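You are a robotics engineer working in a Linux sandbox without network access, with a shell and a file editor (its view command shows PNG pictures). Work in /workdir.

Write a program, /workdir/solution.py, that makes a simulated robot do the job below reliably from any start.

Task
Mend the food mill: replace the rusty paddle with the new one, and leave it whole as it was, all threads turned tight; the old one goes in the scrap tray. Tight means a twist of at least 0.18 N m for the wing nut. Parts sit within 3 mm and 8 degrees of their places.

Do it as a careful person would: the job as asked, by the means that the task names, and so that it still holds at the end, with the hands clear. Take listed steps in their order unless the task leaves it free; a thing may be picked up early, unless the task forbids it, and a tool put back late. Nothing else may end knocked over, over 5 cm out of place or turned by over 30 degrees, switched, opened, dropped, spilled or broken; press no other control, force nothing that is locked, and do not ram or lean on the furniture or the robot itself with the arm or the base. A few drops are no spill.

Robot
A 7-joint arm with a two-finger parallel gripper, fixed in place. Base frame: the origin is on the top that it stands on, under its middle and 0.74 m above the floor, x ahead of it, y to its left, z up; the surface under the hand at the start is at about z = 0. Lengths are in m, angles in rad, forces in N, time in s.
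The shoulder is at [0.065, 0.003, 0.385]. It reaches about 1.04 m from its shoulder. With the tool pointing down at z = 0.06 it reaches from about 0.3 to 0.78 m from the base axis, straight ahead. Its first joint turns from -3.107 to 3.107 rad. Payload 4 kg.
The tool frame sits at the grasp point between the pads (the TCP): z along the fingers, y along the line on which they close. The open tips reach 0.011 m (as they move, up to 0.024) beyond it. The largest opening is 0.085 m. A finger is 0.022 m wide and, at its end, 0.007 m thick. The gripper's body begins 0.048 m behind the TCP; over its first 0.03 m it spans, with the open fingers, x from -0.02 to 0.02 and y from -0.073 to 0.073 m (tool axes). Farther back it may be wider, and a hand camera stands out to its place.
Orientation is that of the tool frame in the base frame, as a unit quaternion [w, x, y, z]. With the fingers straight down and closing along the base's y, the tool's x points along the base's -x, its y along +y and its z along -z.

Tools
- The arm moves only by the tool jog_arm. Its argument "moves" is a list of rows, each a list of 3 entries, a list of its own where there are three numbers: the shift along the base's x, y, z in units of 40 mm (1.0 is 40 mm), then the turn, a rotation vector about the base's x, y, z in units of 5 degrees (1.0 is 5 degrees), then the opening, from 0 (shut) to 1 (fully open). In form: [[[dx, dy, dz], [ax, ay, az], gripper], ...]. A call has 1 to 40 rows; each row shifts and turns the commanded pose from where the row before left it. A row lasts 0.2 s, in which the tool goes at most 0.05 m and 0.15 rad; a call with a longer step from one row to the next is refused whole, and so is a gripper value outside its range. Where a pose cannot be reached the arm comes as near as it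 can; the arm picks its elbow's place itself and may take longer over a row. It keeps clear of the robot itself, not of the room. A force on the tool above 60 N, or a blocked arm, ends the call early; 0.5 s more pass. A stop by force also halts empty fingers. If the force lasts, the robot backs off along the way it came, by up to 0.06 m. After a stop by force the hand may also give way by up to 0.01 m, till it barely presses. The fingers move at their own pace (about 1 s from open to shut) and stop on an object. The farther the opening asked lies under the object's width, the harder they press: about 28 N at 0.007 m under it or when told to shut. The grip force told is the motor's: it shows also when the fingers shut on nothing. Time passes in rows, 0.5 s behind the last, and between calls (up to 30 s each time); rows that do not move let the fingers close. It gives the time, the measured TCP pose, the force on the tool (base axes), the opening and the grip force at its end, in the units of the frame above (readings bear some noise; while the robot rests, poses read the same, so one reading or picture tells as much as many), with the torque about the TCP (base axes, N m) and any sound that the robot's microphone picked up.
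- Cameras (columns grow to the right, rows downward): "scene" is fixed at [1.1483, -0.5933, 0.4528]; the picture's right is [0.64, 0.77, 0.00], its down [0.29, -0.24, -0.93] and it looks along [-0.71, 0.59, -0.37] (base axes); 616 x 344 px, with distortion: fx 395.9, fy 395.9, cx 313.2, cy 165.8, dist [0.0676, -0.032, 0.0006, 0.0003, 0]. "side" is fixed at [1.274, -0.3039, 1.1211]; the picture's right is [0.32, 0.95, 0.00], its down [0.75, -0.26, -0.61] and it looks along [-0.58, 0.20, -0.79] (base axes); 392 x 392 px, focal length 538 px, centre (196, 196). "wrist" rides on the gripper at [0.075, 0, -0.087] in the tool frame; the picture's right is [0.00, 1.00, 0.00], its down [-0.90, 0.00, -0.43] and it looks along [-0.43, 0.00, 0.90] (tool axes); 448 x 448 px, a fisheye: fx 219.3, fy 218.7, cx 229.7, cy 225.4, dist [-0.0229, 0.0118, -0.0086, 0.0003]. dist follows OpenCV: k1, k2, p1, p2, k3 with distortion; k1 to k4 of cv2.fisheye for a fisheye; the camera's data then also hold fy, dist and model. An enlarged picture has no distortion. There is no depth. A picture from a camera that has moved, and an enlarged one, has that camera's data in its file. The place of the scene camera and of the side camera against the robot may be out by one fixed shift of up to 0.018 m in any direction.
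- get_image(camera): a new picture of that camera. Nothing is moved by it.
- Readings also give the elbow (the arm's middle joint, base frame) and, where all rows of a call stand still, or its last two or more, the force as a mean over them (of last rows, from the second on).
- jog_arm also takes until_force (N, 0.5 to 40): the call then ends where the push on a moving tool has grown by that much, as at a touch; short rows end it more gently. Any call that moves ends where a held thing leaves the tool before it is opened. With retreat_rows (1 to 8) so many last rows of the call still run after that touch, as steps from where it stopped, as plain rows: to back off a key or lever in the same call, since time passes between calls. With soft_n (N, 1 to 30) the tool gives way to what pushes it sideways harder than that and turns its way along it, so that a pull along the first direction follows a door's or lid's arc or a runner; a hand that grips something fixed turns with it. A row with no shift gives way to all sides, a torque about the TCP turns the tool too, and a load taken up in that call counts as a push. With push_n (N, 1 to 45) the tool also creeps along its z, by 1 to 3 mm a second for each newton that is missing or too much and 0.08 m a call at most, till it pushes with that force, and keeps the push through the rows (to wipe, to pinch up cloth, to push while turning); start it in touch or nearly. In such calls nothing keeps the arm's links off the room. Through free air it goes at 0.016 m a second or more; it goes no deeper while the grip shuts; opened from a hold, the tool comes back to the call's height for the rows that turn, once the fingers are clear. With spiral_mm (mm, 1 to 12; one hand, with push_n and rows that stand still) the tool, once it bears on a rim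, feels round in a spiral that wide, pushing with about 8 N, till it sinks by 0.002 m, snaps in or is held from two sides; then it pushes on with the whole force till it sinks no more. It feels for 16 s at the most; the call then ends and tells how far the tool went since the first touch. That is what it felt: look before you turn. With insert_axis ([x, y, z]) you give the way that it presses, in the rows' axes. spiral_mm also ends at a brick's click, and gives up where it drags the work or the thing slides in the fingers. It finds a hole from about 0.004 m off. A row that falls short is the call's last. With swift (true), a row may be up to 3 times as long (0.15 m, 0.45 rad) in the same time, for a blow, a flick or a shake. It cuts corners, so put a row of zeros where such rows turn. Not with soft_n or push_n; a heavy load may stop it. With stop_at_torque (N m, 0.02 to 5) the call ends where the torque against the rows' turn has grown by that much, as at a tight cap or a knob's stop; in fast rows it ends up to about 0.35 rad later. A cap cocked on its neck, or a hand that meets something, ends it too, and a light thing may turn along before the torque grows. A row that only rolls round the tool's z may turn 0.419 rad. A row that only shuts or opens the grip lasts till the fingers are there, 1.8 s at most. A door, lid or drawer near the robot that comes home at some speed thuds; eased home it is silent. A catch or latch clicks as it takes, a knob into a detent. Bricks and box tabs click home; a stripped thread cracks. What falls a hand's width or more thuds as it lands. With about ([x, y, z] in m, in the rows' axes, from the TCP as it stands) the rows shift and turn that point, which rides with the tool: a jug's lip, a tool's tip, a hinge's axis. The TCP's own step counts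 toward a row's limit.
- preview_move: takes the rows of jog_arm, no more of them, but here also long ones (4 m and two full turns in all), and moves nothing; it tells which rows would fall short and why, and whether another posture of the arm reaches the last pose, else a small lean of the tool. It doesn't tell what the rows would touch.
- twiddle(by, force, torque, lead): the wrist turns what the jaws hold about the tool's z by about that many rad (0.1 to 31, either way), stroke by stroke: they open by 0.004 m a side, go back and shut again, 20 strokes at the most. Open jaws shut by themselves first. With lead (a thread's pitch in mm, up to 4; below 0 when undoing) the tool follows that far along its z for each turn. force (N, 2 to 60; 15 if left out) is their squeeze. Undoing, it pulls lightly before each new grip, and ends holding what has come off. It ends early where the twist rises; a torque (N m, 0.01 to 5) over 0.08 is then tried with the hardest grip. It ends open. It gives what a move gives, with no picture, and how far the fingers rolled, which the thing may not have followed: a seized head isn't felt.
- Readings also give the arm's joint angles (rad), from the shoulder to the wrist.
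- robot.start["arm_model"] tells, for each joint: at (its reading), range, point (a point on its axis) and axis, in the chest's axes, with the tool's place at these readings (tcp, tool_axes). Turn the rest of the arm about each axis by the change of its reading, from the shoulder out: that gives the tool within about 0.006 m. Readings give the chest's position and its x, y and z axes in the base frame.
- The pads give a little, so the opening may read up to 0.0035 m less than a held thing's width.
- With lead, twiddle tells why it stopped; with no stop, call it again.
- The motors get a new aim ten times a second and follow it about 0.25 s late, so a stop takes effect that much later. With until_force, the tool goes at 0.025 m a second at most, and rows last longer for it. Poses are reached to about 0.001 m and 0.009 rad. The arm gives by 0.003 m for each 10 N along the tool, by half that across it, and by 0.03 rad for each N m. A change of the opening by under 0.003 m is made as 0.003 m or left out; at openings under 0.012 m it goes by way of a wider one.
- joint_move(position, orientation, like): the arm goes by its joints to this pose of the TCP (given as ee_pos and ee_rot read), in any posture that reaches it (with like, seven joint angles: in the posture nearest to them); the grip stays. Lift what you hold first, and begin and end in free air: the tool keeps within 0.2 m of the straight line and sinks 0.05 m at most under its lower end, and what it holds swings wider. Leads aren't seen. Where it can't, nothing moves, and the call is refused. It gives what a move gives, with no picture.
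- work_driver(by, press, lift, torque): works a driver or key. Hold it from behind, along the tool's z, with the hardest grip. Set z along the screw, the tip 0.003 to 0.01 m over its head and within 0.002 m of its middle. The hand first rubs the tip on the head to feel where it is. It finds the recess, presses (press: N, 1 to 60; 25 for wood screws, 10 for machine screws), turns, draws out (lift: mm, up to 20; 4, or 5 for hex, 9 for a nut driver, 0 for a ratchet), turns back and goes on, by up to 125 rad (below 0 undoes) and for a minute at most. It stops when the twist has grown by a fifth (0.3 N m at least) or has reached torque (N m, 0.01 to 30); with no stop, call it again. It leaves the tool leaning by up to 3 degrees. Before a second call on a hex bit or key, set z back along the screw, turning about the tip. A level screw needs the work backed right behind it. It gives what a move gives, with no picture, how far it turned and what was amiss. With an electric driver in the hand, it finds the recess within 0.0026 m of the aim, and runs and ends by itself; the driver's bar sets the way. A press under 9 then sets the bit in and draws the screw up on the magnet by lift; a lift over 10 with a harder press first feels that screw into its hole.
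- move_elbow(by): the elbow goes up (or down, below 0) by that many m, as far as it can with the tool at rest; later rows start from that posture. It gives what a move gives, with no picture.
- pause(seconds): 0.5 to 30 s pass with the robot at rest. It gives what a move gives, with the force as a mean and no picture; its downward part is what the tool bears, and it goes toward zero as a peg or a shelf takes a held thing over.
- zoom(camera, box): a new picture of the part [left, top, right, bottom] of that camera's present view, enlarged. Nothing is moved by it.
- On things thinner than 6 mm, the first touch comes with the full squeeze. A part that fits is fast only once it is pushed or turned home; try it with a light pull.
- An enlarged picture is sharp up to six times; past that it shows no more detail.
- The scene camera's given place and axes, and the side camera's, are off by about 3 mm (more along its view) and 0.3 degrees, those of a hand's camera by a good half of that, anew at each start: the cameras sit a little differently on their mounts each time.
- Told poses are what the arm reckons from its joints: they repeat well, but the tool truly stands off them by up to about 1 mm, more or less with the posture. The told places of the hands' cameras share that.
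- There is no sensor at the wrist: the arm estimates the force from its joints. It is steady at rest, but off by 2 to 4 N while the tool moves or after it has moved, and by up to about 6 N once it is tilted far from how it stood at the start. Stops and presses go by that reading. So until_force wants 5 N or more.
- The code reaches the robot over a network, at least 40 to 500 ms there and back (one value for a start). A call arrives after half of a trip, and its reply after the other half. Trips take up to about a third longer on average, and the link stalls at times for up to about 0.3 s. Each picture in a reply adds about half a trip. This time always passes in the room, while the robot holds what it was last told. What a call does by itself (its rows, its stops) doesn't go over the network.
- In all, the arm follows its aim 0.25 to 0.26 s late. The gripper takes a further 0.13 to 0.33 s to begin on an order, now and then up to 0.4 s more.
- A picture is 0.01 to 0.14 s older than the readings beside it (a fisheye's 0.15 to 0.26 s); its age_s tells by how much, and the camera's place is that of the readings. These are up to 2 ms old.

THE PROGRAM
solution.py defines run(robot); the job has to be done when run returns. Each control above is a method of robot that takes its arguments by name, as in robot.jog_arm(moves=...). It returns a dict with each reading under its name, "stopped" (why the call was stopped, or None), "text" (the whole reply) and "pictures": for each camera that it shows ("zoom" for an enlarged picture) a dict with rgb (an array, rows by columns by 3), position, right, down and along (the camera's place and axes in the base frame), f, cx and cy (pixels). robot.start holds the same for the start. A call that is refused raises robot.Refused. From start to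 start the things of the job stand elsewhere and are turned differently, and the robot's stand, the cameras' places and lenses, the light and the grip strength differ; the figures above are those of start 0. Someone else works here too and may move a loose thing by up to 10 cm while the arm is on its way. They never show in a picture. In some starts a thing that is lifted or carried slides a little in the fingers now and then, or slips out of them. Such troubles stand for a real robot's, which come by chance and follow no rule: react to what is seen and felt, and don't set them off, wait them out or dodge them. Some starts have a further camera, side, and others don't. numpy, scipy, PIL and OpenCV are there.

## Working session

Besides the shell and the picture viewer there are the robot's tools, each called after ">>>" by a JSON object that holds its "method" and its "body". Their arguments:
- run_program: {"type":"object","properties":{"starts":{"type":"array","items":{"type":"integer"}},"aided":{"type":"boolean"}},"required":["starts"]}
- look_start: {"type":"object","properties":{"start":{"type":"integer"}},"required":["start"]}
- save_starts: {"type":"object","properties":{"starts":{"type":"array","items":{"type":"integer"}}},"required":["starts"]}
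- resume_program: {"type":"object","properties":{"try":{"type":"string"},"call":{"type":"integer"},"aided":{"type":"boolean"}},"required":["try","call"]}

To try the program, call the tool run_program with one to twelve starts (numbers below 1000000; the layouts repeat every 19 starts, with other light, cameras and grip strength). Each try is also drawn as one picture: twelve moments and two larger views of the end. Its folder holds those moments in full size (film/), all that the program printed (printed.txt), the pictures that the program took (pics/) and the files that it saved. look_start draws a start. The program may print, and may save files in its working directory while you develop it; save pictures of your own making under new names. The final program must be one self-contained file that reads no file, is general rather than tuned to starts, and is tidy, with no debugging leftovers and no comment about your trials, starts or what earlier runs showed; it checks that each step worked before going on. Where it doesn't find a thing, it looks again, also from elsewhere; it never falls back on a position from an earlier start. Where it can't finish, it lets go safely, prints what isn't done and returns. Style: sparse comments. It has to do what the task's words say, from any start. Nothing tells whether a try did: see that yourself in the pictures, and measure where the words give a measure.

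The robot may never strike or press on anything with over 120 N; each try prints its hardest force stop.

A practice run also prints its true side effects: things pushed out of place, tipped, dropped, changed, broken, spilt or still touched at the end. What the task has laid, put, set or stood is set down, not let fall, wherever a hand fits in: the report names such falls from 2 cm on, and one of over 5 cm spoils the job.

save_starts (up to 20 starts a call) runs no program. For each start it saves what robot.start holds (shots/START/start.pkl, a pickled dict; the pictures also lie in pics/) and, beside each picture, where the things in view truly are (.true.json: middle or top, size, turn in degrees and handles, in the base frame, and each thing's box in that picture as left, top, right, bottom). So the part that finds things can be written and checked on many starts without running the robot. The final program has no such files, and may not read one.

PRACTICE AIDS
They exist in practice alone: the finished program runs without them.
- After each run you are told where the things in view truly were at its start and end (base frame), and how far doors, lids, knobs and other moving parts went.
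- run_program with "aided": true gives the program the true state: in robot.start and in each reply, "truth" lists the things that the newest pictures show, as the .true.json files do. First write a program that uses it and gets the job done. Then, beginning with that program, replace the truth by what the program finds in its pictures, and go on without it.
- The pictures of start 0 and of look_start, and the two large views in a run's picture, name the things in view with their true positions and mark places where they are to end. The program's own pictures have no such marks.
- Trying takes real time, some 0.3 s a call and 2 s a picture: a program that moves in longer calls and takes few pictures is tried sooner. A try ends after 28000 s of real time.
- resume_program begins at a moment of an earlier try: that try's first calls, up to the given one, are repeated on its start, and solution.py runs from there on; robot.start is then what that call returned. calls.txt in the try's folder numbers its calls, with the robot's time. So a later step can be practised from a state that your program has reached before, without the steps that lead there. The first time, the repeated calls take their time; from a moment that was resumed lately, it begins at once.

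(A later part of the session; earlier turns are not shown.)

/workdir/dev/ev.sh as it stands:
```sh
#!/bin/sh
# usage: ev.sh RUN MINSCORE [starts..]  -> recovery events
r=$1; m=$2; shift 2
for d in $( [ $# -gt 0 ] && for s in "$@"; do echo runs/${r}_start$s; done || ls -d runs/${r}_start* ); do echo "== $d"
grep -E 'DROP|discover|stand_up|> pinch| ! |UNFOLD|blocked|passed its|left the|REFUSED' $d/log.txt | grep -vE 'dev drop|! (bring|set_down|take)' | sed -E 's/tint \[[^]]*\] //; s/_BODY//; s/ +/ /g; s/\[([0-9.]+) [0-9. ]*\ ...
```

```bash
cd /workdir; dev/ev.sh 023 0.36 1 2 5 6 8 | cut -c1-110 | awk '/^==/{n=0} n++<26'
```

```text
== runs/023_start1
148 271 DROP first wing nut (677,-141,142 y-150 t0) r 122
(2 weak) 170 321 discover NUT 0.54 (678,-140,0 y29 t0) p [44, 45, 46]
171 321 > pinch first wing nut
176 343 > stand_up first wing nut
190 371 discover NUT 0.57 (685,-22,0 y-0 t0) p [49, 50, 51]
201 395 DROP first wing nut (638,-182,141 y-12 t0) r 70
(5 weak) 241 491 discover NUT 0.46 (589,-193,53 y-42 t97) p [72, 73, 74]
254 517 discover NUT 0.46 (589,-193,53 y-42 t96) p [78, 79, 80]
260 532 discover NUT 0.43 (589,-193,53 y-42 t96) p [81, 82, 83]
(2 weak) 278 576 discover NUT 0.38 (589,-193,58 y-40 t97) p [90, 91, 92]
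(6 weak) 314 668 > pinch first wing nut
(3 weak) 344 753 discover NUT 0.41 (589,-193,53 y-42 t94) p [121, 122, 123]
357 780 discover NUT 0.42 (589,-193,52 y-42 t94) p [127, 128, 129]
363 795 discover NUT 0.42 (589,-193,53 y137 t96) p [130, 131, 132]
369 809 discover NUT 0.48 (589,-193,52 y-42 t97) p [133, 134, 135]
(8 weak) 417 927 > pinch first wing nut
(3 weak) 448 1006 discover NUT 0.45 (589,-193,54 y-42 t97) p [170, 171, 172]
461 1032 discover NUT 0.44 (589,-193,53 y-42 t97) p [176, 177, 178]
467 1046 discover NUT 0.42 (589,-193,53 y-42 t96) p [179, 180, 181]
473 1060 discover NUT 0.47 (588,-193,52 y-42 t97) p [182, 183, 184]
(8 weak) 521 1180 > pinch first wing nut
(3 weak) 552 1264 discover NUT 0.44 (589,-193,54 y-42 t97) p [219, 220, 221]
565 1290 discover NUT 0.45 (589,-193,53 y-42 t97) p [225, 226, 227]
(1 weak) 577 1317 discover NUT 0.48 (589,-193,53 y137 t97) p [231, 232, 233]
(2 weak) 595 1358 discover NUT 0.53 (589,-193,53 y-42 t98) p [240, 241, 242]
== runs/023_start2
149 262 DROP first wing nut (504,-16,142 y-111 t0) r 82
(7 weak) 211 399 discover NUT 0.45 (542,-94,64 y-25 t85) p [64, 65, 66]
(1 weak) 223 427 discover NUT 0.49 (542,-94,65 y154 t86) p [70, 71, 72]
223 427 > pinch first wing nut
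(2 weak) 247 495 discover NUT 0.48 (542,-94,65 y154 t85) p [80, 81, 82]
247 495 > pinch first wing nut
(4 weak) 285 596 discover NUT 0.48 (542,-94,64 y154 t85) p [96, 97, 98]
(1 weak) 298 623 > pinch first wing nut
(2 weak) 323 693 discover NUT 0.47 (542,-94,64 y154 t86) p [112, 113, 114]
336 719 discover NUT 0.49 (542,-94,65 y154 t85) p [118, 119, 120]
336 719 > pinch first wing nut
(2 weak) 360 786 discover NUT 0.49 (542,-94,65 y154 t85) p [128, 129, 130]
360 786 > pinch first wing nut
(2 weak) 379 840 > pinch first wing nut
(6 weak) 422 950 > pinch first wing nut
(3 weak) 454 1025 discover NUT 0.49 (542,-94,65 y154 t85) p [167, 168, 169]
454 1025 > pinch first wing nut
(2 weak) 478 1095 discover NUT 0.48 (542,-94,65 y154 t85) p [177, 178, 179]
491 1120 discover NUT 0.47 (542,-94,64 y154 t85) p [183, 184, 185]
497 1134 discover NUT 0.49 (542,-93,66 y-25 t86) p [186, 187, 188]
497 1134 > pinch first wing nut
(2 weak) 521 1199 discover NUT 0.49 (542,-94,64 y154 t85) p [196, 197, 198]
563 1275 ! DEV TIME LIMIT
== runs/023_start5
145 292 DROP first wing nut (598,-30,142 y-88 t0) r 108
150 307 > UNFOLD [-0.13 -0.08 0.43 2.18 0.04 1.02 -0.05]
154 314 > UNFOLD [-0.68 -0.05 -0.07 2.16 -0. 1.03 0.01]
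(1 weak) 161 336 > UNFOLD [-0.65 -0.08 -0.02 2.26 -0. 0.95 0.01]
165 345 > UNFOLD [-0 -0.07 -0.07 2.26 -0. 0.96 0.01]
(1 weak) 177 374 discover NUT 0.58 (598,-31,0 y94 t1) p [44, 45, 46]
178 374 > pinch first wing nut
185 407 > UNFOLD [-0.64 -0.05 -0.04 2.16 0. 1.03 0. ]
189 414 > UNFOLD [-0.67 -0.05 -0.06 2.16 -0. 1.03 0. ]
(1 weak) 196 436 > UNFOLD [-0.69 -0.08 -0.06 2.26 0. 0.96 -0. ]
200 444 > UNFOLD [-0 -0.09 -0.06 2.27 -0. 0.95 0.01]
(1 weak) 212 473 discover NUT 0.57 (598,-31,1 y94 t1) p [55, 56, 57]
213 473 > pinch first wing nut
220 506 > UNFOLD [-0.63 -0.05 -0.02 2.16 0. 1.03 0.01]
224 513 > UNFOLD [-0.67 -0.05 -0.06 2.17 -0.01 1.02 0.01]
(1 weak) 231 536 > UNFOLD [-0.65 -0.08 -0. 2.26 -0. 0.96 0.01]
235 544 > UNFOLD [-0 -0.08 -0.05 2.26 -0.01 0.96 0.02]
(1 weak) 247 573 discover NUT 0.56 (598,-31,0 y94 t1) p [66, 67, 68]
248 573 > pinch first wing nut
255 602 > stand_up first wing nut
269 637 discover NUT 0.58 (685,48,0 y140 t0) p [71, 72, 73]
284 669 DROP first wing nut (552,-53,141 y139 t0) r 85
(1 weak) 297 702 > UNFOLD [-0.64 -0.01 -0.06 2.13 -0.01 1.03 0.02]
301 710 > UNFOLD [-0.66 -0.01 -0.09 2.12 0. 1.03 -0. ]
(14 weak) 407 987 > UNFOLD [ 0.25 -0.05 -0.64 2.15 -0.04 1.03 0.07]
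== runs/023_start6
156 306 DROP first wing nut (540,-206,142 y-113 t0) r 102
166 325 discover NUT 0.47 (509,-235,9 y-35 t94) p [38, 39, 40]
(6 weak) 202 426 > pinch first wing nut
207 451 > stand_up first wing nut
222 494 discover NUT 0.53 (682,160,1 y-103 t0) p [60, 61, 62]
234 526 DROP first wing nut (528,-164,141 y-123 t0) r 121
(5 weak) 269 613 > pinch first wing nut
275 640 > stand_up first wing nut
(1 weak) 300 705 DROP first wing nut (569,-158,142 y168 t0) r 86
310 722 discover NUT 0.47 (356,-160,8 y66 t97) p [93, 94, 95]
(5 weak) 353 834 discover NUT 0.49 (356,-160,10 y66 t97) p [114, 115, 116]
353 834 > pinch first wing nut
358 857 > stand_up first wing nut
373 898 discover NUT 0.52 (669,159,0 y160 t0) p [118, 119, 120]
== runs/023_start8
146 250 DROP first wing nut (590,-160,142 y-135 t0) r 99
156 265 discover NUT 0.54 (605,-95,0 y-66 t1) p [38, 39, 40]
157 265 > pinch first wing nut
162 287 > stand_up first wing nut
176 314 discover NUT 0.61 (685,-56,0 y21 t0) p [43, 44, 45]
188 339 DROP first wing nut (620,-227,141 y43 t0) r 121
(1 weak) 204 371 discover NUT 0.57 (621,-227,0 y39 t0) p [54, 55, 56]
205 371 > pinch first wing nut
211 394 > stand_up first wing nut
225 424 discover NUT 0.56 (687,-18,0 y-41 t0) p [59, 60, 61]
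241 453 discover NUT 0.57 (752,-66,0 y123 t0) p [66, 67, 68]
253 479 DROP first wing nut (569,-158,141 y103 t0) r 83
258 490 > UNFOLD [-1 -0.14 -0.58 2.22 -0.09 1.05 0.15]
262 499 > UNFOLD [-1. -0.13 -0.08 2.22 -0. 1.04 0.01]
(2 weak) 274 526 > pinch first wing nut
279 549 > stand_up first wing nut
293 575 discover NUT 0.57 (685,-93,-0 y-30 t0) p [81, 82, 83]
```

```bash
cd /workdir && wc -l src/*.py && cat build.sh && cat src/4_job.py
```

```text
  220 src/1_geom.py
  295 src/2_see.py
  209 src/3_arm.py
 1002 src/4_job.py
 1726 total
#!/bin/sh
cat src/1_geom.py src/2_see.py src/3_arm.py src/4_job.py "$@" > solution.py


# The table and the things on it

CELL = 4 * MM
CLEAR = 0.029
STEEL, WOOD, RED, RUST = np.array([(0, 0, 0), (0.2, 0.03, -0.23), (0.55, -0.24, -0.31), (0.35, -0.07, -0.28)])


class Table:
    """A map of where the top is bare and where something tall may stand."""

    def __init__(self, middle, views):
        self.middle = middle
        self.size = len(steps(0.68, CELL))
        self.cells = (middle + lattice(0.68, CELL)).reshape(self.size, self.size, 3)
        around = self.cells[abs(flat(self.cells - middle) - 0.19) < 0.06][::23]
        c = np.concatenate([view.chroma(around[view.sees(around)]) for view in views])
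        alike = np.linalg.norm(c[:, None] - c, axis=2) < 0.06
        self.colour = c[alike[alike.sum(1).argmax()]].mean(0)
        self.free = self.tall = None

    def bare(self, view, P):
        c = view.chroma(P)
        share = c @ self.colour / (self.colour @ self.colour)
        off = np.linalg.norm(c - share[..., None] * self.colour, axis=-1)
        return view.sees(P) & (share > 0.45) & (off < 0.6 * np.linalg.norm(self.colour))

    def covered(self, views, height=0.0):
        return ~np.any([self.bare(view, self.cells + height * Z) for view in views], 0)

    def under(self, posts, margin=0.0):
        return np.any([flat(self.cells - post[:3]) < post[3] + margin for post in posts], 0)

    def blobs(self, mask):
        """The connected patches of a mask, each as a mask."""
        n, labels = cv2.connectedComponents(mask.astype(np.uint8))
        return [labels == k for k in range(1, n)]

    def distances(self, mask):
        return cv2.distanceTransform((~mask).astype(np.uint8), cv2.DIST_L2, 5) * CELL

    def chart(self, views, posts):
        """What covers the top widely and is none of the posts counts as tall."""
        covered = self.covered(views) | (flat(self.cells - self.middle) > 0.63)
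        disc = cv2.getStructuringElement(cv2.MORPH_ELLIPSE, (9, 9))
        rest = cv2.morphologyEx((covered & ~self.under(posts)).astype(np.uint8), cv2.MORPH_OPEN, disc)
        tall = np.any([b for b in self.blobs(rest) if b.sum() * CELL ** 2 > 0.016], 0)
        self.free, self.tall = self.distances(covered), self.distances(tall)

    def at(self, distances, P):
        i = (np.rint((np.asarray(P) - self.middle) / CELL).astype(int) + self.size // 2)
        i = i.clip(0, self.size - 1)
        return distances[i[..., 0], i[..., 1]]

    def leeway(self, P):
        """How far the straight ways from the middle to points keep from anything tall."""
        return self.at(self.tall, np.linspace(self.middle, P, 24)).min(0)


class Thing:
    """Posts are upright cylinders that hold the thing: x, the top's z and the radius, in mm."""

    def __init__(self, name, model, period, posts):
        self.name, self.period = name, period * DEG
        self.model = self.body = model
        self.own_posts = np.array([[x, 0, z, r] for x, z, r in posts]) * MM
        self.pose, self.tints = None, []

    @property
    def askew(self):
        return self.pose.tilt > 8 * DEG

    def posts(self, pose=None):
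        return np.c_[(pose or self.pose) @ self.own_posts[:, :3], self.own_posts[:, 3]]

    def hull(self):
        posts = self.posts()
        rims = np.concatenate([posts[:, :3] + posts[:, 3:] * heading(a) for a in np.arange(12) * 30 * DEG])
        return np.r_[rims, rims * [1, 1, 0]]


class Part(Thing):
    """Grasps are (cost, TCP, yaw) on the standing part; a fallen one is held by a waist, across its spine."""

    def __init__(self, name, model, period, posts, body, tints, width, grasps, waists, spine=Z):
        super().__init__(name, model, period, posts)
        self.body, self.tints, self.waists, self.spine = body, tints, np.array(waists) * MM, spine
        self.width, self.opening = width * MM, width * MM + CLEAR
        self.grasps = [(cost + 2 * abs(lean), hand(MM * np.array(p), yaw * DEG, lean), self.width)
                       for cost, p, yaw in grasps for lean in steps(30, 3) * DEG]

    def posts(self, pose=None):
        pose = pose or self.pose
        if pose.tilt < 8 * DEG:
            return super().posts(pose)
        return np.insert(pose @ self.body.pts[::3], 3, 5 * MM, axis=1)

    def pinches(self):
        """Ways to get hold of the part however it lies, as (cost, grasp, how wide it is there)."""
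        spine, found = self.pose.R @ self.spine, []
        for p, lean, off in product(self.pose @ self.waists, steps(45, 5) * DEG, np.arange(0, 360, 15) * DEG):
            depth = min(9 * MM, (p[2] - 11 * MM * abs(np.sin(lean))) / np.cos(lean))
            along = spine if flat(spine) > 0.3 else self.pose.R[:, 0]
            grasp = self.pose.inv() @ hand(p, np.arctan2(along[1], along[0]) + off, lean)
            x, y, z = (grasp.inv() @ self.body.pts).T
            between = y[(abs(x) < 12 * MM) & (z < depth)]
            if depth > (5 * MM if lean else 2 * MM) and len(between) and np.ptp(between) < 0.042:
                girth, middle = np.ptp(between), (between.min() + between.max()) / 2
                cost = abs(lean) + 3 * abs(np.sin(off)) * max(flat(spine), 0.3) + 20 * flat(grasp.p - self.waists[0])
                found.append((cost, grasp @ Pose([0, middle, depth - fingertip(girth)]), girth))
        return found


def paddle(name, tints):
    grasps = [(cost, (0, 0, z), yaw) for cost, z in ((0, 72), (0.2, 81)) for yaw in range(0, 360, 15)]
    return Part(name, PADDLE, 360, [(0, 22, 51), (0, 84, 9)], PADDLE_BODY, tints, 16, grasps, [(0, 0, 55)])


def wing_nut(name, tints):
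    grasps = [(0, (0, 0, 25.5), yaw) for yaw in (0, 180)]
    return Part(name, NUT, 180, [(0, 20, 18)], NUT_BODY, tints, 17, grasps, [(0, 0, 15)])


def crank():
    grasps = [(0, (24, 0, 26), 180), (0.5, (24, 0, 26), 0)]
    posts = [(0, 11, 15), (28, 11, 15), (57, 48, 13)]
    return Part('crank', CRANK, 360, posts, CRANK_BODY, [WOOD], 24, grasps, [(57, 0, 33), (0, 0, 5.5)])


def bridge():
    places = sorted(range(-72, 73, 18), key=abs)
    grasps = [(abs(x) / 25, (x, 0, 25.5), yaw) for x in places for yaw in (0, 180)]
    posts = [(x, 10, 17) for x in range(-98, 99, 28)]
    return Part('bridge', BRIDGE, 180, posts, BRIDGE_BODY, [RED], 28, grasps, [(x, 0, 5) for x in places], X)


def hand_balls(pose, opening):
    """Middles and radii of spheres that hold the fingertips, the gripper, the camera and the wrist."""
    half = opening / MM / 2
    balls = [(0, side * y, z, r) for y, z, r in ((half + 4, 10, 12), (half + 18, -20, 16), (52, -66, 22))
             for side in (-1, 1)]
    balls = np.array(balls + [(0, 0, -105, 42), (75, 0, -95, 28), (0, 0, -190, 50), (0, 0, -310, 70)]) * MM
    return pose @ balls[:, :3], balls[:, 3]


def aside(P, posts):
    """How far points are beside each post."""
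    return flat(np.asarray(P)[..., None, :3] - posts[:, :3]) - posts[:, 3]


def hand_skin(pose, opening):
    """Points just outside the fingers and the palm."""
    half, tip = opening / MM / 2, fingertip(opening) / MM
    side = [(half + 1, tip), (half + 10, tip), (half + 14, 0), (half + 34, -25)] + [(y, -46) for y in range(6, 80, 14)]
    return pose @ (MM * np.array([(x, sense * y, z) for y, z in side for sense in (-1, 1) for x in (-14, 0, 14)]))


def tops(P, posts):
    """How high the posts stand at points."""
    return np.where(aside(P, posts) < 0, posts[:, 2], 0).max(-1)


ATTITUDES = [hand(NIL, 0, lean * DEG) @ Pose(NIL, turn(side * DEG * X))
             for lean in range(-30, 67, 6) for side in steps(36, 6) if np.hypot(lean, 1.5 * side) < 67]


def righting(hold):
    """The attitude of the hand that best stands a held part up, as (cost, pose)."""
    return min((((a @ hold).tilt + 0.3 * (np.pi - a.tilt), a) for a in ATTITUDES), key=lambda c: c[0])


# The job

PIN, RIM_TOP, BRIDGE_TOP, SHOULDER, THREAD_TOP, TRAY_FLOOR = 0.044, 0.098, 0.108, 0.112, 0.114, 0.004
STUD = 0.098
PITCH = MM
TIGHT = 0.55
HOVER = 0.06
SEEN = 0.44


class Job:
    def __init__(self, robot):
        self.arm = Arm(robot)
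        self.rng = np.random.default_rng(0)
        self.mill = Thing('mill', MILL, 180, [(0, 100, 88), (98, 128, 17), (-98, 128, 17), (0, 30, 135)])
        self.tray = Thing('scrap tray', TRAY, 90, [(0, 22, 112)])
        self.shaft = Thing('shaft', SHAFT, 90, [(0, 84, 9)])
        self.crank, self.bridge = crank(), bridge()
        steel = [STEEL]
        self.nuts = [wing_nut('first wing nut', steel), wing_nut('second wing nut', steel)]
        self.old, self.new = paddle('rusty paddle', [RUST]), paddle('new paddle', steel)
        self.things = [self.mill, self.tray, self.crank, self.bridge, self.old, self.new] + self.nuts
        self.table = None
        self.held = self.hold = None
        self.studs, self.home = [], {}

    # Getting about

    def posts(self, *but):
        return np.concatenate([t.posts() for t in self.things if t.pose and t not in but])

    def relief(self, P):
        """How high the hollow bowl with its ears and the tray stand at points."""
        mill, tray = (abs(t.pose.inv() @ P)[..., :2] / MM for t in (self.mill, self.tray))
        r = np.where((mill < [113, 14]).all(-1), flat(mill).clip(None, 86), flat(mill))
        return np.maximum(np.interp(r, [53, 80, 87, 88], [PIN, RIM_TOP, RIM_TOP, 0]),
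                          np.interp(tray.max(-1), [70, 73, 79, 80], [TRAY_FLOOR, 0.022, 0.022, 0]))

    def ground(self, part):
        """A function that tells how high everything but the part stands at points."""
        table = self.table
        posts = np.r_[self.posts(part, self.mill, self.tray), [(x, y, THREAD_TOP, 8 * MM) for x, y, _ in self.studs]]
        heights = np.maximum(self.relief(table.cells), tops(table.cells, posts))
        return lambda P: table.at(heights, P)

    def seated(self, part):
        """Whether a part stands on its stud, or in the middle of the mill."""
        axes = self.studs if part in self.nuts else [self.mill.pose.p]
        return not part.askew and part.pose.p[2] > 0.03 and flat(part.pose.p - axes).min() < 5 * MM

    def by_mill(self, p):
        return flat(p - self.mill.pose.p) < 0.16

    def awkward(self, part):
        """Whether a part has to be put somewhere else before it can be taken properly."""
        return part.askew or (self.by_mill(part.pose.p) and not self.seated(part))

    def sunk(self, P, ground):
        """How deep points are in what stands there; the bowl leaves room under its rim."""
        underside = np.interp(flat(P - self.mill.pose.p), [0.055, 0.088, 0.118, 0.12], [0.036, 0.086, 0.086, -1])
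        return np.minimum(ground(P) - P[:, 2], P[:, 2] - underside)

    def room(self, P, posts):
        """How much bare table there is round points."""
        return np.minimum(aside(P, posts).min(-1), self.table.at(self.table.free, P))

    def crowding(self, pose, opening, posts):
        """How much the hand at a pose lacks of 2 cm of room."""
        P, r = hand_balls(pose, opening)
        gaps = np.hypot(aside(P, posts).clip(0), (P[:, None, 2] - posts[:, 2]).clip(0)).min(1)
        tall = np.hypot(self.table.at(self.table.tall, P), (P[:, 2] - TALL).clip(0))
        return (0.02 + r - gaps).clip(0).sum() + (0.02 + r - tall).clip(0).sum()

    def load(self, pose, opening):
        """Spheres that hold the hand and what it carries."""
        P, r = hand_balls(pose, opening)
        if self.held:
            P = np.r_[P, pose @ self.hold @ self.held.body.pts]
        return P, np.pad(r, (0, len(P) - len(r)))

    def detour(self, a, b):
        """A pose between two, by way of which the held part keeps over bare table as far as may be."""
        arm, table, posts = self.arm, self.table, self.posts(self.held)
        way = arm.path(a, b)
        middle = way[(len(way) - 1) // 2]
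        vias = middle.p + lattice(0.24, 0.03)
        vias = np.r_[[middle.p], vias[abs(flat(vias - arm.shoulder) - 0.48) < 0.16]]
        cost = 0
        for end in (a.p, b.p):
            leg = end + np.linspace(0, 1, 14)[:, None, None] * (vias - end)
            risk = (1 - self.room(leg, posts) / (self.held.body.radius + 0.04)).clip(0, 2)
            risk += 20 * (0.13 - table.at(table.tall, leg)).clip(0)
            cost += flat(vias - end) * (1 + 5 * risk.mean(0))
        via = vias[cost.argmin()]
        return Pose(via, middle.R).turned((arm.bearing(via) - arm.bearing(middle.p)) * Z)

    def route(self, goal):
        """Up, across and down, high enough for what stands on the way."""
        arm, table = self.arm, self.table
        stops = [arm.aim, goal]
        if self.held and flat(goal.p - arm.aim.p) > 0.1:
            stops.insert(1, self.detour(arm.aim, goal))
        way = [self.load(pose, OPEN) for a, b in zip(stops, stops[1:]) for pose in arm.path(a, b)]
        floor = self.posts(self.held)[:, 2].max()
        if min((table.at(table.tall, P) - r)[P[:, 2] - r < TALL].min(initial=1) for P, r in way) < 0.01:
            floor = TALL
        raised = []
        for pose in stops:
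            P, r = self.load(pose, arm.opening)
            raised.append(arm.leaned(pose + max(floor + 0.012 - (P[:, 2] - r).min(), 0) * Z))
        if flat(goal.p - arm.aim.p) < 0.01 and near(Pose(NIL, goal.R), Pose(NIL, arm.aim.R), 1, 12 * DEG):
            return [goal]
        return raised + [goal]

    def travel(self, goal, opening=None):
        arm = self.arm
        tipping = self.held and self.awkward(self.held)
        for again in (False, True):
            if not tipping:
                arm.unfold()
            with suppress(Short):
                arm.move(*self.route(goal), opening=opening, rest=True)
                arm.raise_elbow()
                if again or tipping or not arm.flipped:
                    return
        raise Short('the hand fell short of its goal')

    def rise(self, by, step=0.02):
        self.arm.move(self.arm.aim + by * Z, step=step, rest=True)

    # Looking

    def overview(self, swing=0.0):
        """Wide pictures from high up, on both sides of the mill and over it."""
        arm, views = self.arm, []
        bearings = arm.bearing(self.mill.pose.p) + np.clip(swing + np.array([-0.45, 0, 0.45]), -0.55, 0.55)
        arm.reach_for(arm.leaned(arm.aim + (HIGH - arm.aim.p[2]) * Z))
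        for bearing in bearings[::1 if arm.bearing(arm.aim.p) < bearings[1] else -1]:
            arm.reach_for(arm.overlook(bearing, 0.5 + 0.3 * swing))
            views.append(arm.look())
        return views

    def peer(self, p, height, yaw=None):
        """Puts the camera over a point, higher if the hand has no room there."""
        arm = self.arm
        yaw = arm.bearing(p) if yaw is None else arm.bearing(p) + wrap(yaw - arm.bearing(p), np.pi)
        for more in np.arange(0, 0.22, 0.02):
            goal = arm.viewpoint(p, yaw, height + more)
            if self.crowding(goal, OPEN, self.posts()) < 0.01:
< truncated lines 330-665 >
...[:, 2])
        with suppress(Short):
            self.travel(start, opening)
            arm.settle(Pose(start.p, target.R), MM)
            arm.feel(target.p - start.p, 9, 4 * MM)
        if near(arm.pose, target, 5 * MM, 5 * DEG):
            arm.grip(0.0)
            if 3 * MM < arm.gap < opening - 3 * MM:
                return True
            arm.grip(opening)
        arm.reach_for(start)
        return False

    def lift(self):
        """Off its seat, and out from under the mill's rim if it stands there."""
        arm, part = self.arm, self.held
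        awkward, low = self.awkward(part), (part.pose @ part.body.pts)[:, 2].min() < 0.02
        lack = (part.posts()[:, 3] + 8 * MM - aside(part.posts(), self.mill.posts()[:3]).min(1)).max()
        if low and lack > 0:
            away = (part.pose @ part.body.middle - self.mill.pose.p) * [1, 1, 0]
            self.rise(0.012, 5 * MM)
            arm.feel(1.3 * lack * away / flat(away), 15, 4 * MM)
        arm.reach_for(arm.aim + 0.036 * (-arm.aim.R[:, 2] if awkward else Z), step=5 * MM)
        if not awkward:
            self.gauge()

    def touch_down(self, goal):
        """Lowers the held part till it bears; True if that is near the height of its goal."""
        arm, part = self.arm, self.held
        for force in (6, 9):
            arm.feel((goal.p[2] - 6 * MM - (arm.pose @ self.hold).p[2]) * Z, force)
            part.pose = arm.pose @ self.hold
            if part.pose.p[2] - goal.p[2] < 5 * MM + 0.051 * np.sin(abs(part.pose.tilt - goal.tilt)):
                return True
        return False

    def seat(self, goal, above, within, test=None):
        """Lowers the held part onto its goal, a little aside each time that it doesn't go home."""
        arm, part = self.arm, self.held
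        for nudge in (NIL, NIL, X, -X, Y, -Y, 2 * X, -2 * X):
            self.gauge()
            for height in above:
                pose = arm.leaned((goal + height * Z) @ self.hold.inv())
                arm.settle(pose + 1.2 * MM * turn(pose.yaw * Z) @ nudge, within)
            if self.touch_down(goal) and (test is None or test(goal)):
                return
            self.rise(max(goal.p[2] + above[0] - (arm.pose @ self.hold).p[2], 2 * MM), 5 * MM)
        raise Failed(f'the {part.name} does not go down to its place')

    def release(self):
        arm = self.arm
        arm.grip(min(OPEN, arm.gap + CLEAR))
        self.held = None
        arm.move(arm.aim + -0.03 * arm.aim.R[:, 2], arm.aim + -0.03 * arm.aim.R[:, 2] + 0.03 * Z,
                 step=0.01, rest=True)

    def bring(self, part, goals, put):
        """Takes a part and puts it at one of its goals; starts over if it is lost or sits badly."""
        arm = self.arm
        for _ in range(8):
            try:
                self.take(part, goals)
                if part in self.nuts and self.seated(part):
                    self.unscrew(part)
                self.lift()
                if self.awkward(part):
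                    self.stand_up(part)
                elif self.choose(goals(part))[0] > 100 and part is not self.old:
                    self.set_down(part, self.berths)
                elif put(part, goals):
                    return
            except Lost:
                p, self.held = arm.pose.p, None
                arm.reach_for(arm.aim + 0.02 * Z, opening=part.opening)
                if self.seated(part) and flat(p - part.pose.p) < 0.04:
                    self.confirm(part)
                else:
                    self.hunt(part, p)
        raise Failed(f'the {part.name} could not be put in its place')

    def hover(self, goals, height):
        goal = self.choose(goals)[1]
        self.travel(self.arm.leaned((goal + height * Z) @ self.hold.inv()))
        return goal

    def vacant(self, part, goal):
        """Whether the table is still bare where the held part is to go; what isn't goes on the map."""
        table, view = self.table, self.arm.look()
        held = self.arm.pose @ self.hold @ part.body.pts
        taken = table.under(part.posts(goal), 0.02) & view.sees(table.cells) & ~table.bare(view, table.cells)
        taken &= ~view.behind(table.cells, held)
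        taken = cv2.morphologyEx(taken.astype(np.uint8), cv2.MORPH_OPEN, np.ones((3, 3))) > 0
        if taken.any():
            table.free = np.minimum(table.free, table.distances(taken))
        return not taken.any()

    def set_down(self, part, goals):
        for _ in range(4):
            goal = self.hover(goals(part), 0.11)
            if self.vacant(part, goal):
                break
        self.hover([(0, goal)], 0.03)
        self.seat(goal, [0.01], 2 * MM)
        self.release()
        part.pose = upright(part.pose.p * [1, 1, 0], part.pose.yaw)
        self.confirm(part)
        return True

    def stand_up(self, part):
        """Carries a fallen part to a free spot, tips the hand over there and lets it settle on its foot."""
        arm, stands = self.arm, self.stands(part)
        for _ in range(4):
            goal = self.choose(stands)[1]
            tipped = goal @ self.hold.inv()
            over = arm.leaned(hand(tipped.p + 0.1 * Z, tipped.yaw))
            with suppress(Short):
                self.travel(over)
                self.hover([(0, goal)], 0.03)
                break
            stands = [(cost + 2 * near(pose, goal, 0.1, 40 * DEG), pose) for cost, pose in stands]
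        else:
            raise Short(f'the hand can\'t stand the {part.name} up')
        self.touch_down(goal)
        self.release()
        arm.reach_for(arm.aim + 0.04 * Z, arm.leaned(over + 0.04 * Z))
        self.hunt(part, part.pose @ part.body.middle)

    def scrapped(self):
        pose = self.old.pose
        return pose and pose.p[2] < 0.01 and abs(self.tray.pose.inv() @ pose.p).max() < 0.035

    def check_tray(self):
        if not self.sight(self.tray, 0.01) and not self.find_tray(self.overview()):
            raise Failed('the scrap tray is nowhere to be seen')

    def scrap(self, part, goals):
        for _ in range(4):
            goal, expected = self.hover(goals(part), 0.13), self.tray.pose
            self.check_tray()
            if flat(self.tray.pose.p - expected.p) < 8 * MM:
                self.hover([(0, goal)], 0.035)
                if self.sight(self.tray) and flat(self.tray.pose.p - expected.p) < 8 * MM:
                    break
        self.seat(goal, [0.03], 2 * MM)
        self.release()
        part.pose = upright(part.pose.p * [1, 1, 0] + TRAY_FLOOR * Z, part.pose.yaw)
        self.confirm(part)
        self.check_tray()
        return self.scrapped()

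    def press_home(self, goal):
        arm = self.arm
        arm.run([(arm.aim + (goal.p[2] - MM - self.held.pose.p[2]) * Z, 0.0)] * 2)
        return (arm.pose @ self.hold).p[2] - goal.p[2] < 3 * MM

    def fit(self, part, goals):
        """Puts a part on its pin, studs or square."""
        arm = self.arm
        above = {self.new: [0.02], self.bridge: [0.035, 0.021], self.crank: [0.019]}[part]
        goal = self.hover(goals(part), above[0] + 0.01)
        self.seat(goal, above, 0.5 * MM, self.press_home)
        askew = wrap(self.home[part].yaw - goal.yaw)
        if abs(askew) > 2 * DEG:
            arm.run(arm.spin_rows(arm.aim, askew, 0.0, 0.05, goal.p))
        self.release()
        part.pose = goal = goal.turned(askew * Z)
        self.confirm(part)
        return (np.linalg.norm(part.pose.p - goal.p) < 2.5 * MM and not part.askew
                and abs(wrap(part.pose.yaw - goal.yaw, part.period)) < 5 * DEG)

    # The wing nuts

    def regrip(self, nut, sense):
        """Opens, turns back by half a turn, looks how high the nut stands and shuts on it again."""
        arm = self.arm
        axis = min(self.studs, key=lambda s: flat(s - nut.pose.p))
        arm.grip(nut.opening)
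        self.held = None
        nut.pose = upright(axis + nut.pose.p[2] * Z, arm.aim.yaw)
        arm.run(arm.spin_rows(arm.aim, -sense * np.pi, arm.opening))
        arm.raise_elbow()
        arm.settle(hand(axis + max(BRIDGE_TOP + 0.0255, nut.pose.p[2] + 0.0225) * Z, arm.aim.yaw), 0.7 * MM)
        self.sight(nut, 0.0, 45 * DEG, 4 * MM)
        idle = arm.twist
        arm.grip(0.0)
        if abs(arm.gap - nut.width) > 5 * MM:
            raise Lost(f'the {nut.name} is off its stud')
        self.held, self.hold = nut, arm.pose.inv() @ nut.pose
        return idle

    def follows_pull(self):
        """Pulls lightly; the hand stays up only if the nut came along."""
        arm = self.arm
        start, low, gap = arm.aim, arm.pose.p[2], arm.gap
        arm.run([(start + (low + 4 * MM - start.p[2]) * Z, 0.0)] * 2)
        if arm.pose.p[2] - low > 2.5 * MM and gap - arm.gap < 0.7 * MM:
            return True
        arm.run([(start, 0.0)])
        return False

    def unscrew(self, nut):
        """Half turns till the nut is free."""
        arm = self.arm
        for _ in range(24):
            angle = max(np.pi / 2 - arm.roll(arm.aim), 0.1)
            arm.run(arm.spin_rows(arm.aim, angle, 0.0))
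            nut.pose += PITCH * angle / (2 * np.pi) * Z
            if nut.pose.p[2] > THREAD_TOP - 1.2 * MM and self.follows_pull():
                return
            self.regrip(nut, 1)
        raise Failed(f'the {nut.name} does not come off')

    def stud_tops(self, nut):
        stud = self.studs[self.nuts.index(nut)]
        return [(0, upright(stud + THREAD_TOP * Z, self.arm.bearing(stud) + a * DEG)) for a in (-40, 140)]

    def start_thread(self, goal):
        arm = self.arm
        pressed = arm.aim + (goal.p[2] - 0.5 * MM - self.held.pose.p[2]) * Z
        arm.run(arm.spin_rows(pressed, -150 * DEG - arm.roll(arm.aim), 0.0, 0.14, goal.p))
        self.held.pose = goal
        return not self.follows_pull()

    def screw(self, nut, goals):
        """Sets a nut on its stud and turns it down till it is tight on the bridge."""
        arm = self.arm
        goal = max((g for _, g in goals(nut)), key=lambda g: arm.roll(g @ self.hold.inv()))
        self.hover([(0, goal)], 0.016)
        self.seat(goal, [0.005], 0.4 * MM, self.start_thread)
        for _ in range(26):
            idle = self.regrip(nut, -1)
            if self.tighten(nut, idle):
                break
            nut.pose += -PITCH / 2 * Z
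        else:
            raise Failed(f'the {nut.name} does not get tight')
        self.held = None
        nut.pose = upright(nut.pose.p, arm.aim.yaw + 20 * DEG)
        self.sight(nut, 0.0, 45 * DEG, 4 * MM)
        self.rise(HOVER)
        return nut.pose.p[2] < BRIDGE_TOP + 2.2 * MM

    def tighten(self, nut, idle):
        """Turns the held nut on to the end of a stroke. True if it bears a twist that goes when the fingers open."""
        arm = self.arm
        step = 0.1 if nut.pose.p[2] < BRIDGE_TOP + 1.8 * MM else 0.2
        while arm.roll(arm.aim) > -85 * DEG:
            if arm.run(arm.spin_rows(arm.aim, -np.pi / 2 - arm.roll(arm.aim), 0.0, step), stop_at_torque=TIGHT):
                break
            for _ in range(8):
                arm.run(arm.spin_rows(arm.aim, -0.05, 0.0))
                twist = arm.twist
                if twist - idle > TIGHT:
                    arm.grip(nut.opening)
                    if twist - arm.twist > 0.65 * TIGHT:
                        return True
                    idle = arm.twist
                    arm.grip(0.0)
        return False

    # The whole of it

    def take_off(self, part):
        if part.pose and part.pose.p[2] > 0.02:
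            self.bring(part, self.berths, self.set_down)

    def missing(self):
        return [part for part in [self.crank, *self.nuts, self.bridge] if not part.pose]

    def gather(self):
        for part in self.missing():
            self.bring(part, self.berths, self.set_down)

    def scrap_old(self):
        if self.new not in self.home:
            seat, yaw = self.mill.pose.p + PIN * Z, self.home[self.crank].yaw
            self.old.pose = upright(seat, yaw)
            self.peer(seat, 0.24, self.mill.pose.yaw)
            self.confirm(self.old)
            self.home[self.new] = upright(seat, square_to(yaw, self.old.pose.yaw))
        if not self.scrapped():
            self.bring(self.old, self.tray_spots, self.scrap)

    def homes(self, part):
        return [(0, self.home[part])]

    def mount_crank(self):
        """The crank goes on the square as it now stands."""
        yaw = self.home[self.crank].yaw
        self.shaft.pose = upright(self.mill.pose.p + PIN * Z, self.new.pose.yaw)
        self.study(self.shaft, 0.22, yaw)
        top = self.shaft.pose @ (0.082 * Z)
        goal = upright(top * [1, 1, 0] + SHOULDER * Z, square_to(self.shaft.pose.yaw, yaw))
        self.bring(self.crank, lambda part: [(0, goal)], self.fit)

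    def review(self):
        if self.old.pose:
            self.peer(self.old.pose.p, 0.26)
            self.check_tray()
            self.confirm(self.old)
        self.scrap_old()

    def agenda(self):
        yield 'finding the mill and its parts', self.survey
        for part in [self.crank, *self.nuts, self.bridge]:
            yield f'the {part.name} off', lambda p=part: self.take_off(p)
        yield 'missing parts out of the bowl', self.gather
        yield 'the rusty paddle into the scrap tray', self.scrap_old
        yield 'the new paddle in', lambda: self.bring(self.new, self.homes, self.fit)
        yield 'the bridge on', lambda: self.bring(self.bridge, self.homes, self.fit)
        for nut in self.nuts:
            yield f'the {nut.name} tight', lambda n=nut: self.bring(n, self.stud_tops, self.screw)
        yield 'the crank on', self.mount_crank
        yield 'a last look at the scrap tray', self.review

    def withdraw(self):
        arm = self.arm
        if self.held in self.nuts and self.held.pose.p[2] > RIM_TOP and not self.follows_pull():
            self.release()
        if self.held:
            self.stand_up(self.held) if self.awkward(self.held) else self.set_down(self.held, self.berths)
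        arm.reach_for(arm.leaned(arm.aim + max(0.3 - arm.aim.p[2], MM) * Z))


def run(robot):
    job = Job(robot)
    agenda, done, stuck = list(job.agenda()), 0, None
    for _ in range(6):
        try:
            for _, step in agenda[done:]:
                step()
                done += 1
        except (Failed, robot.Refused) as trouble:
            print(f'Trouble with {agenda[done][0]}: {trouble}.')
        try:
            job.withdraw()
        except (Failed, robot.Refused) as trouble:
            print(f'The hand could not withdraw: {trouble}.')
        if done == len(agenda) or job.held:
            break
        # The mill is opened again if a part may have fallen into it or twice won't go on.
        again, stuck = done == stuck, done
        if 0 < done < len(agenda) - 1 and (again or job.missing()):
            done, stuck = 1, None
    left = [name for name, _ in agenda[done:]]
    print('Not done: ' + ', '.join(left) + '.' if left else 'The mill is mended.')
```

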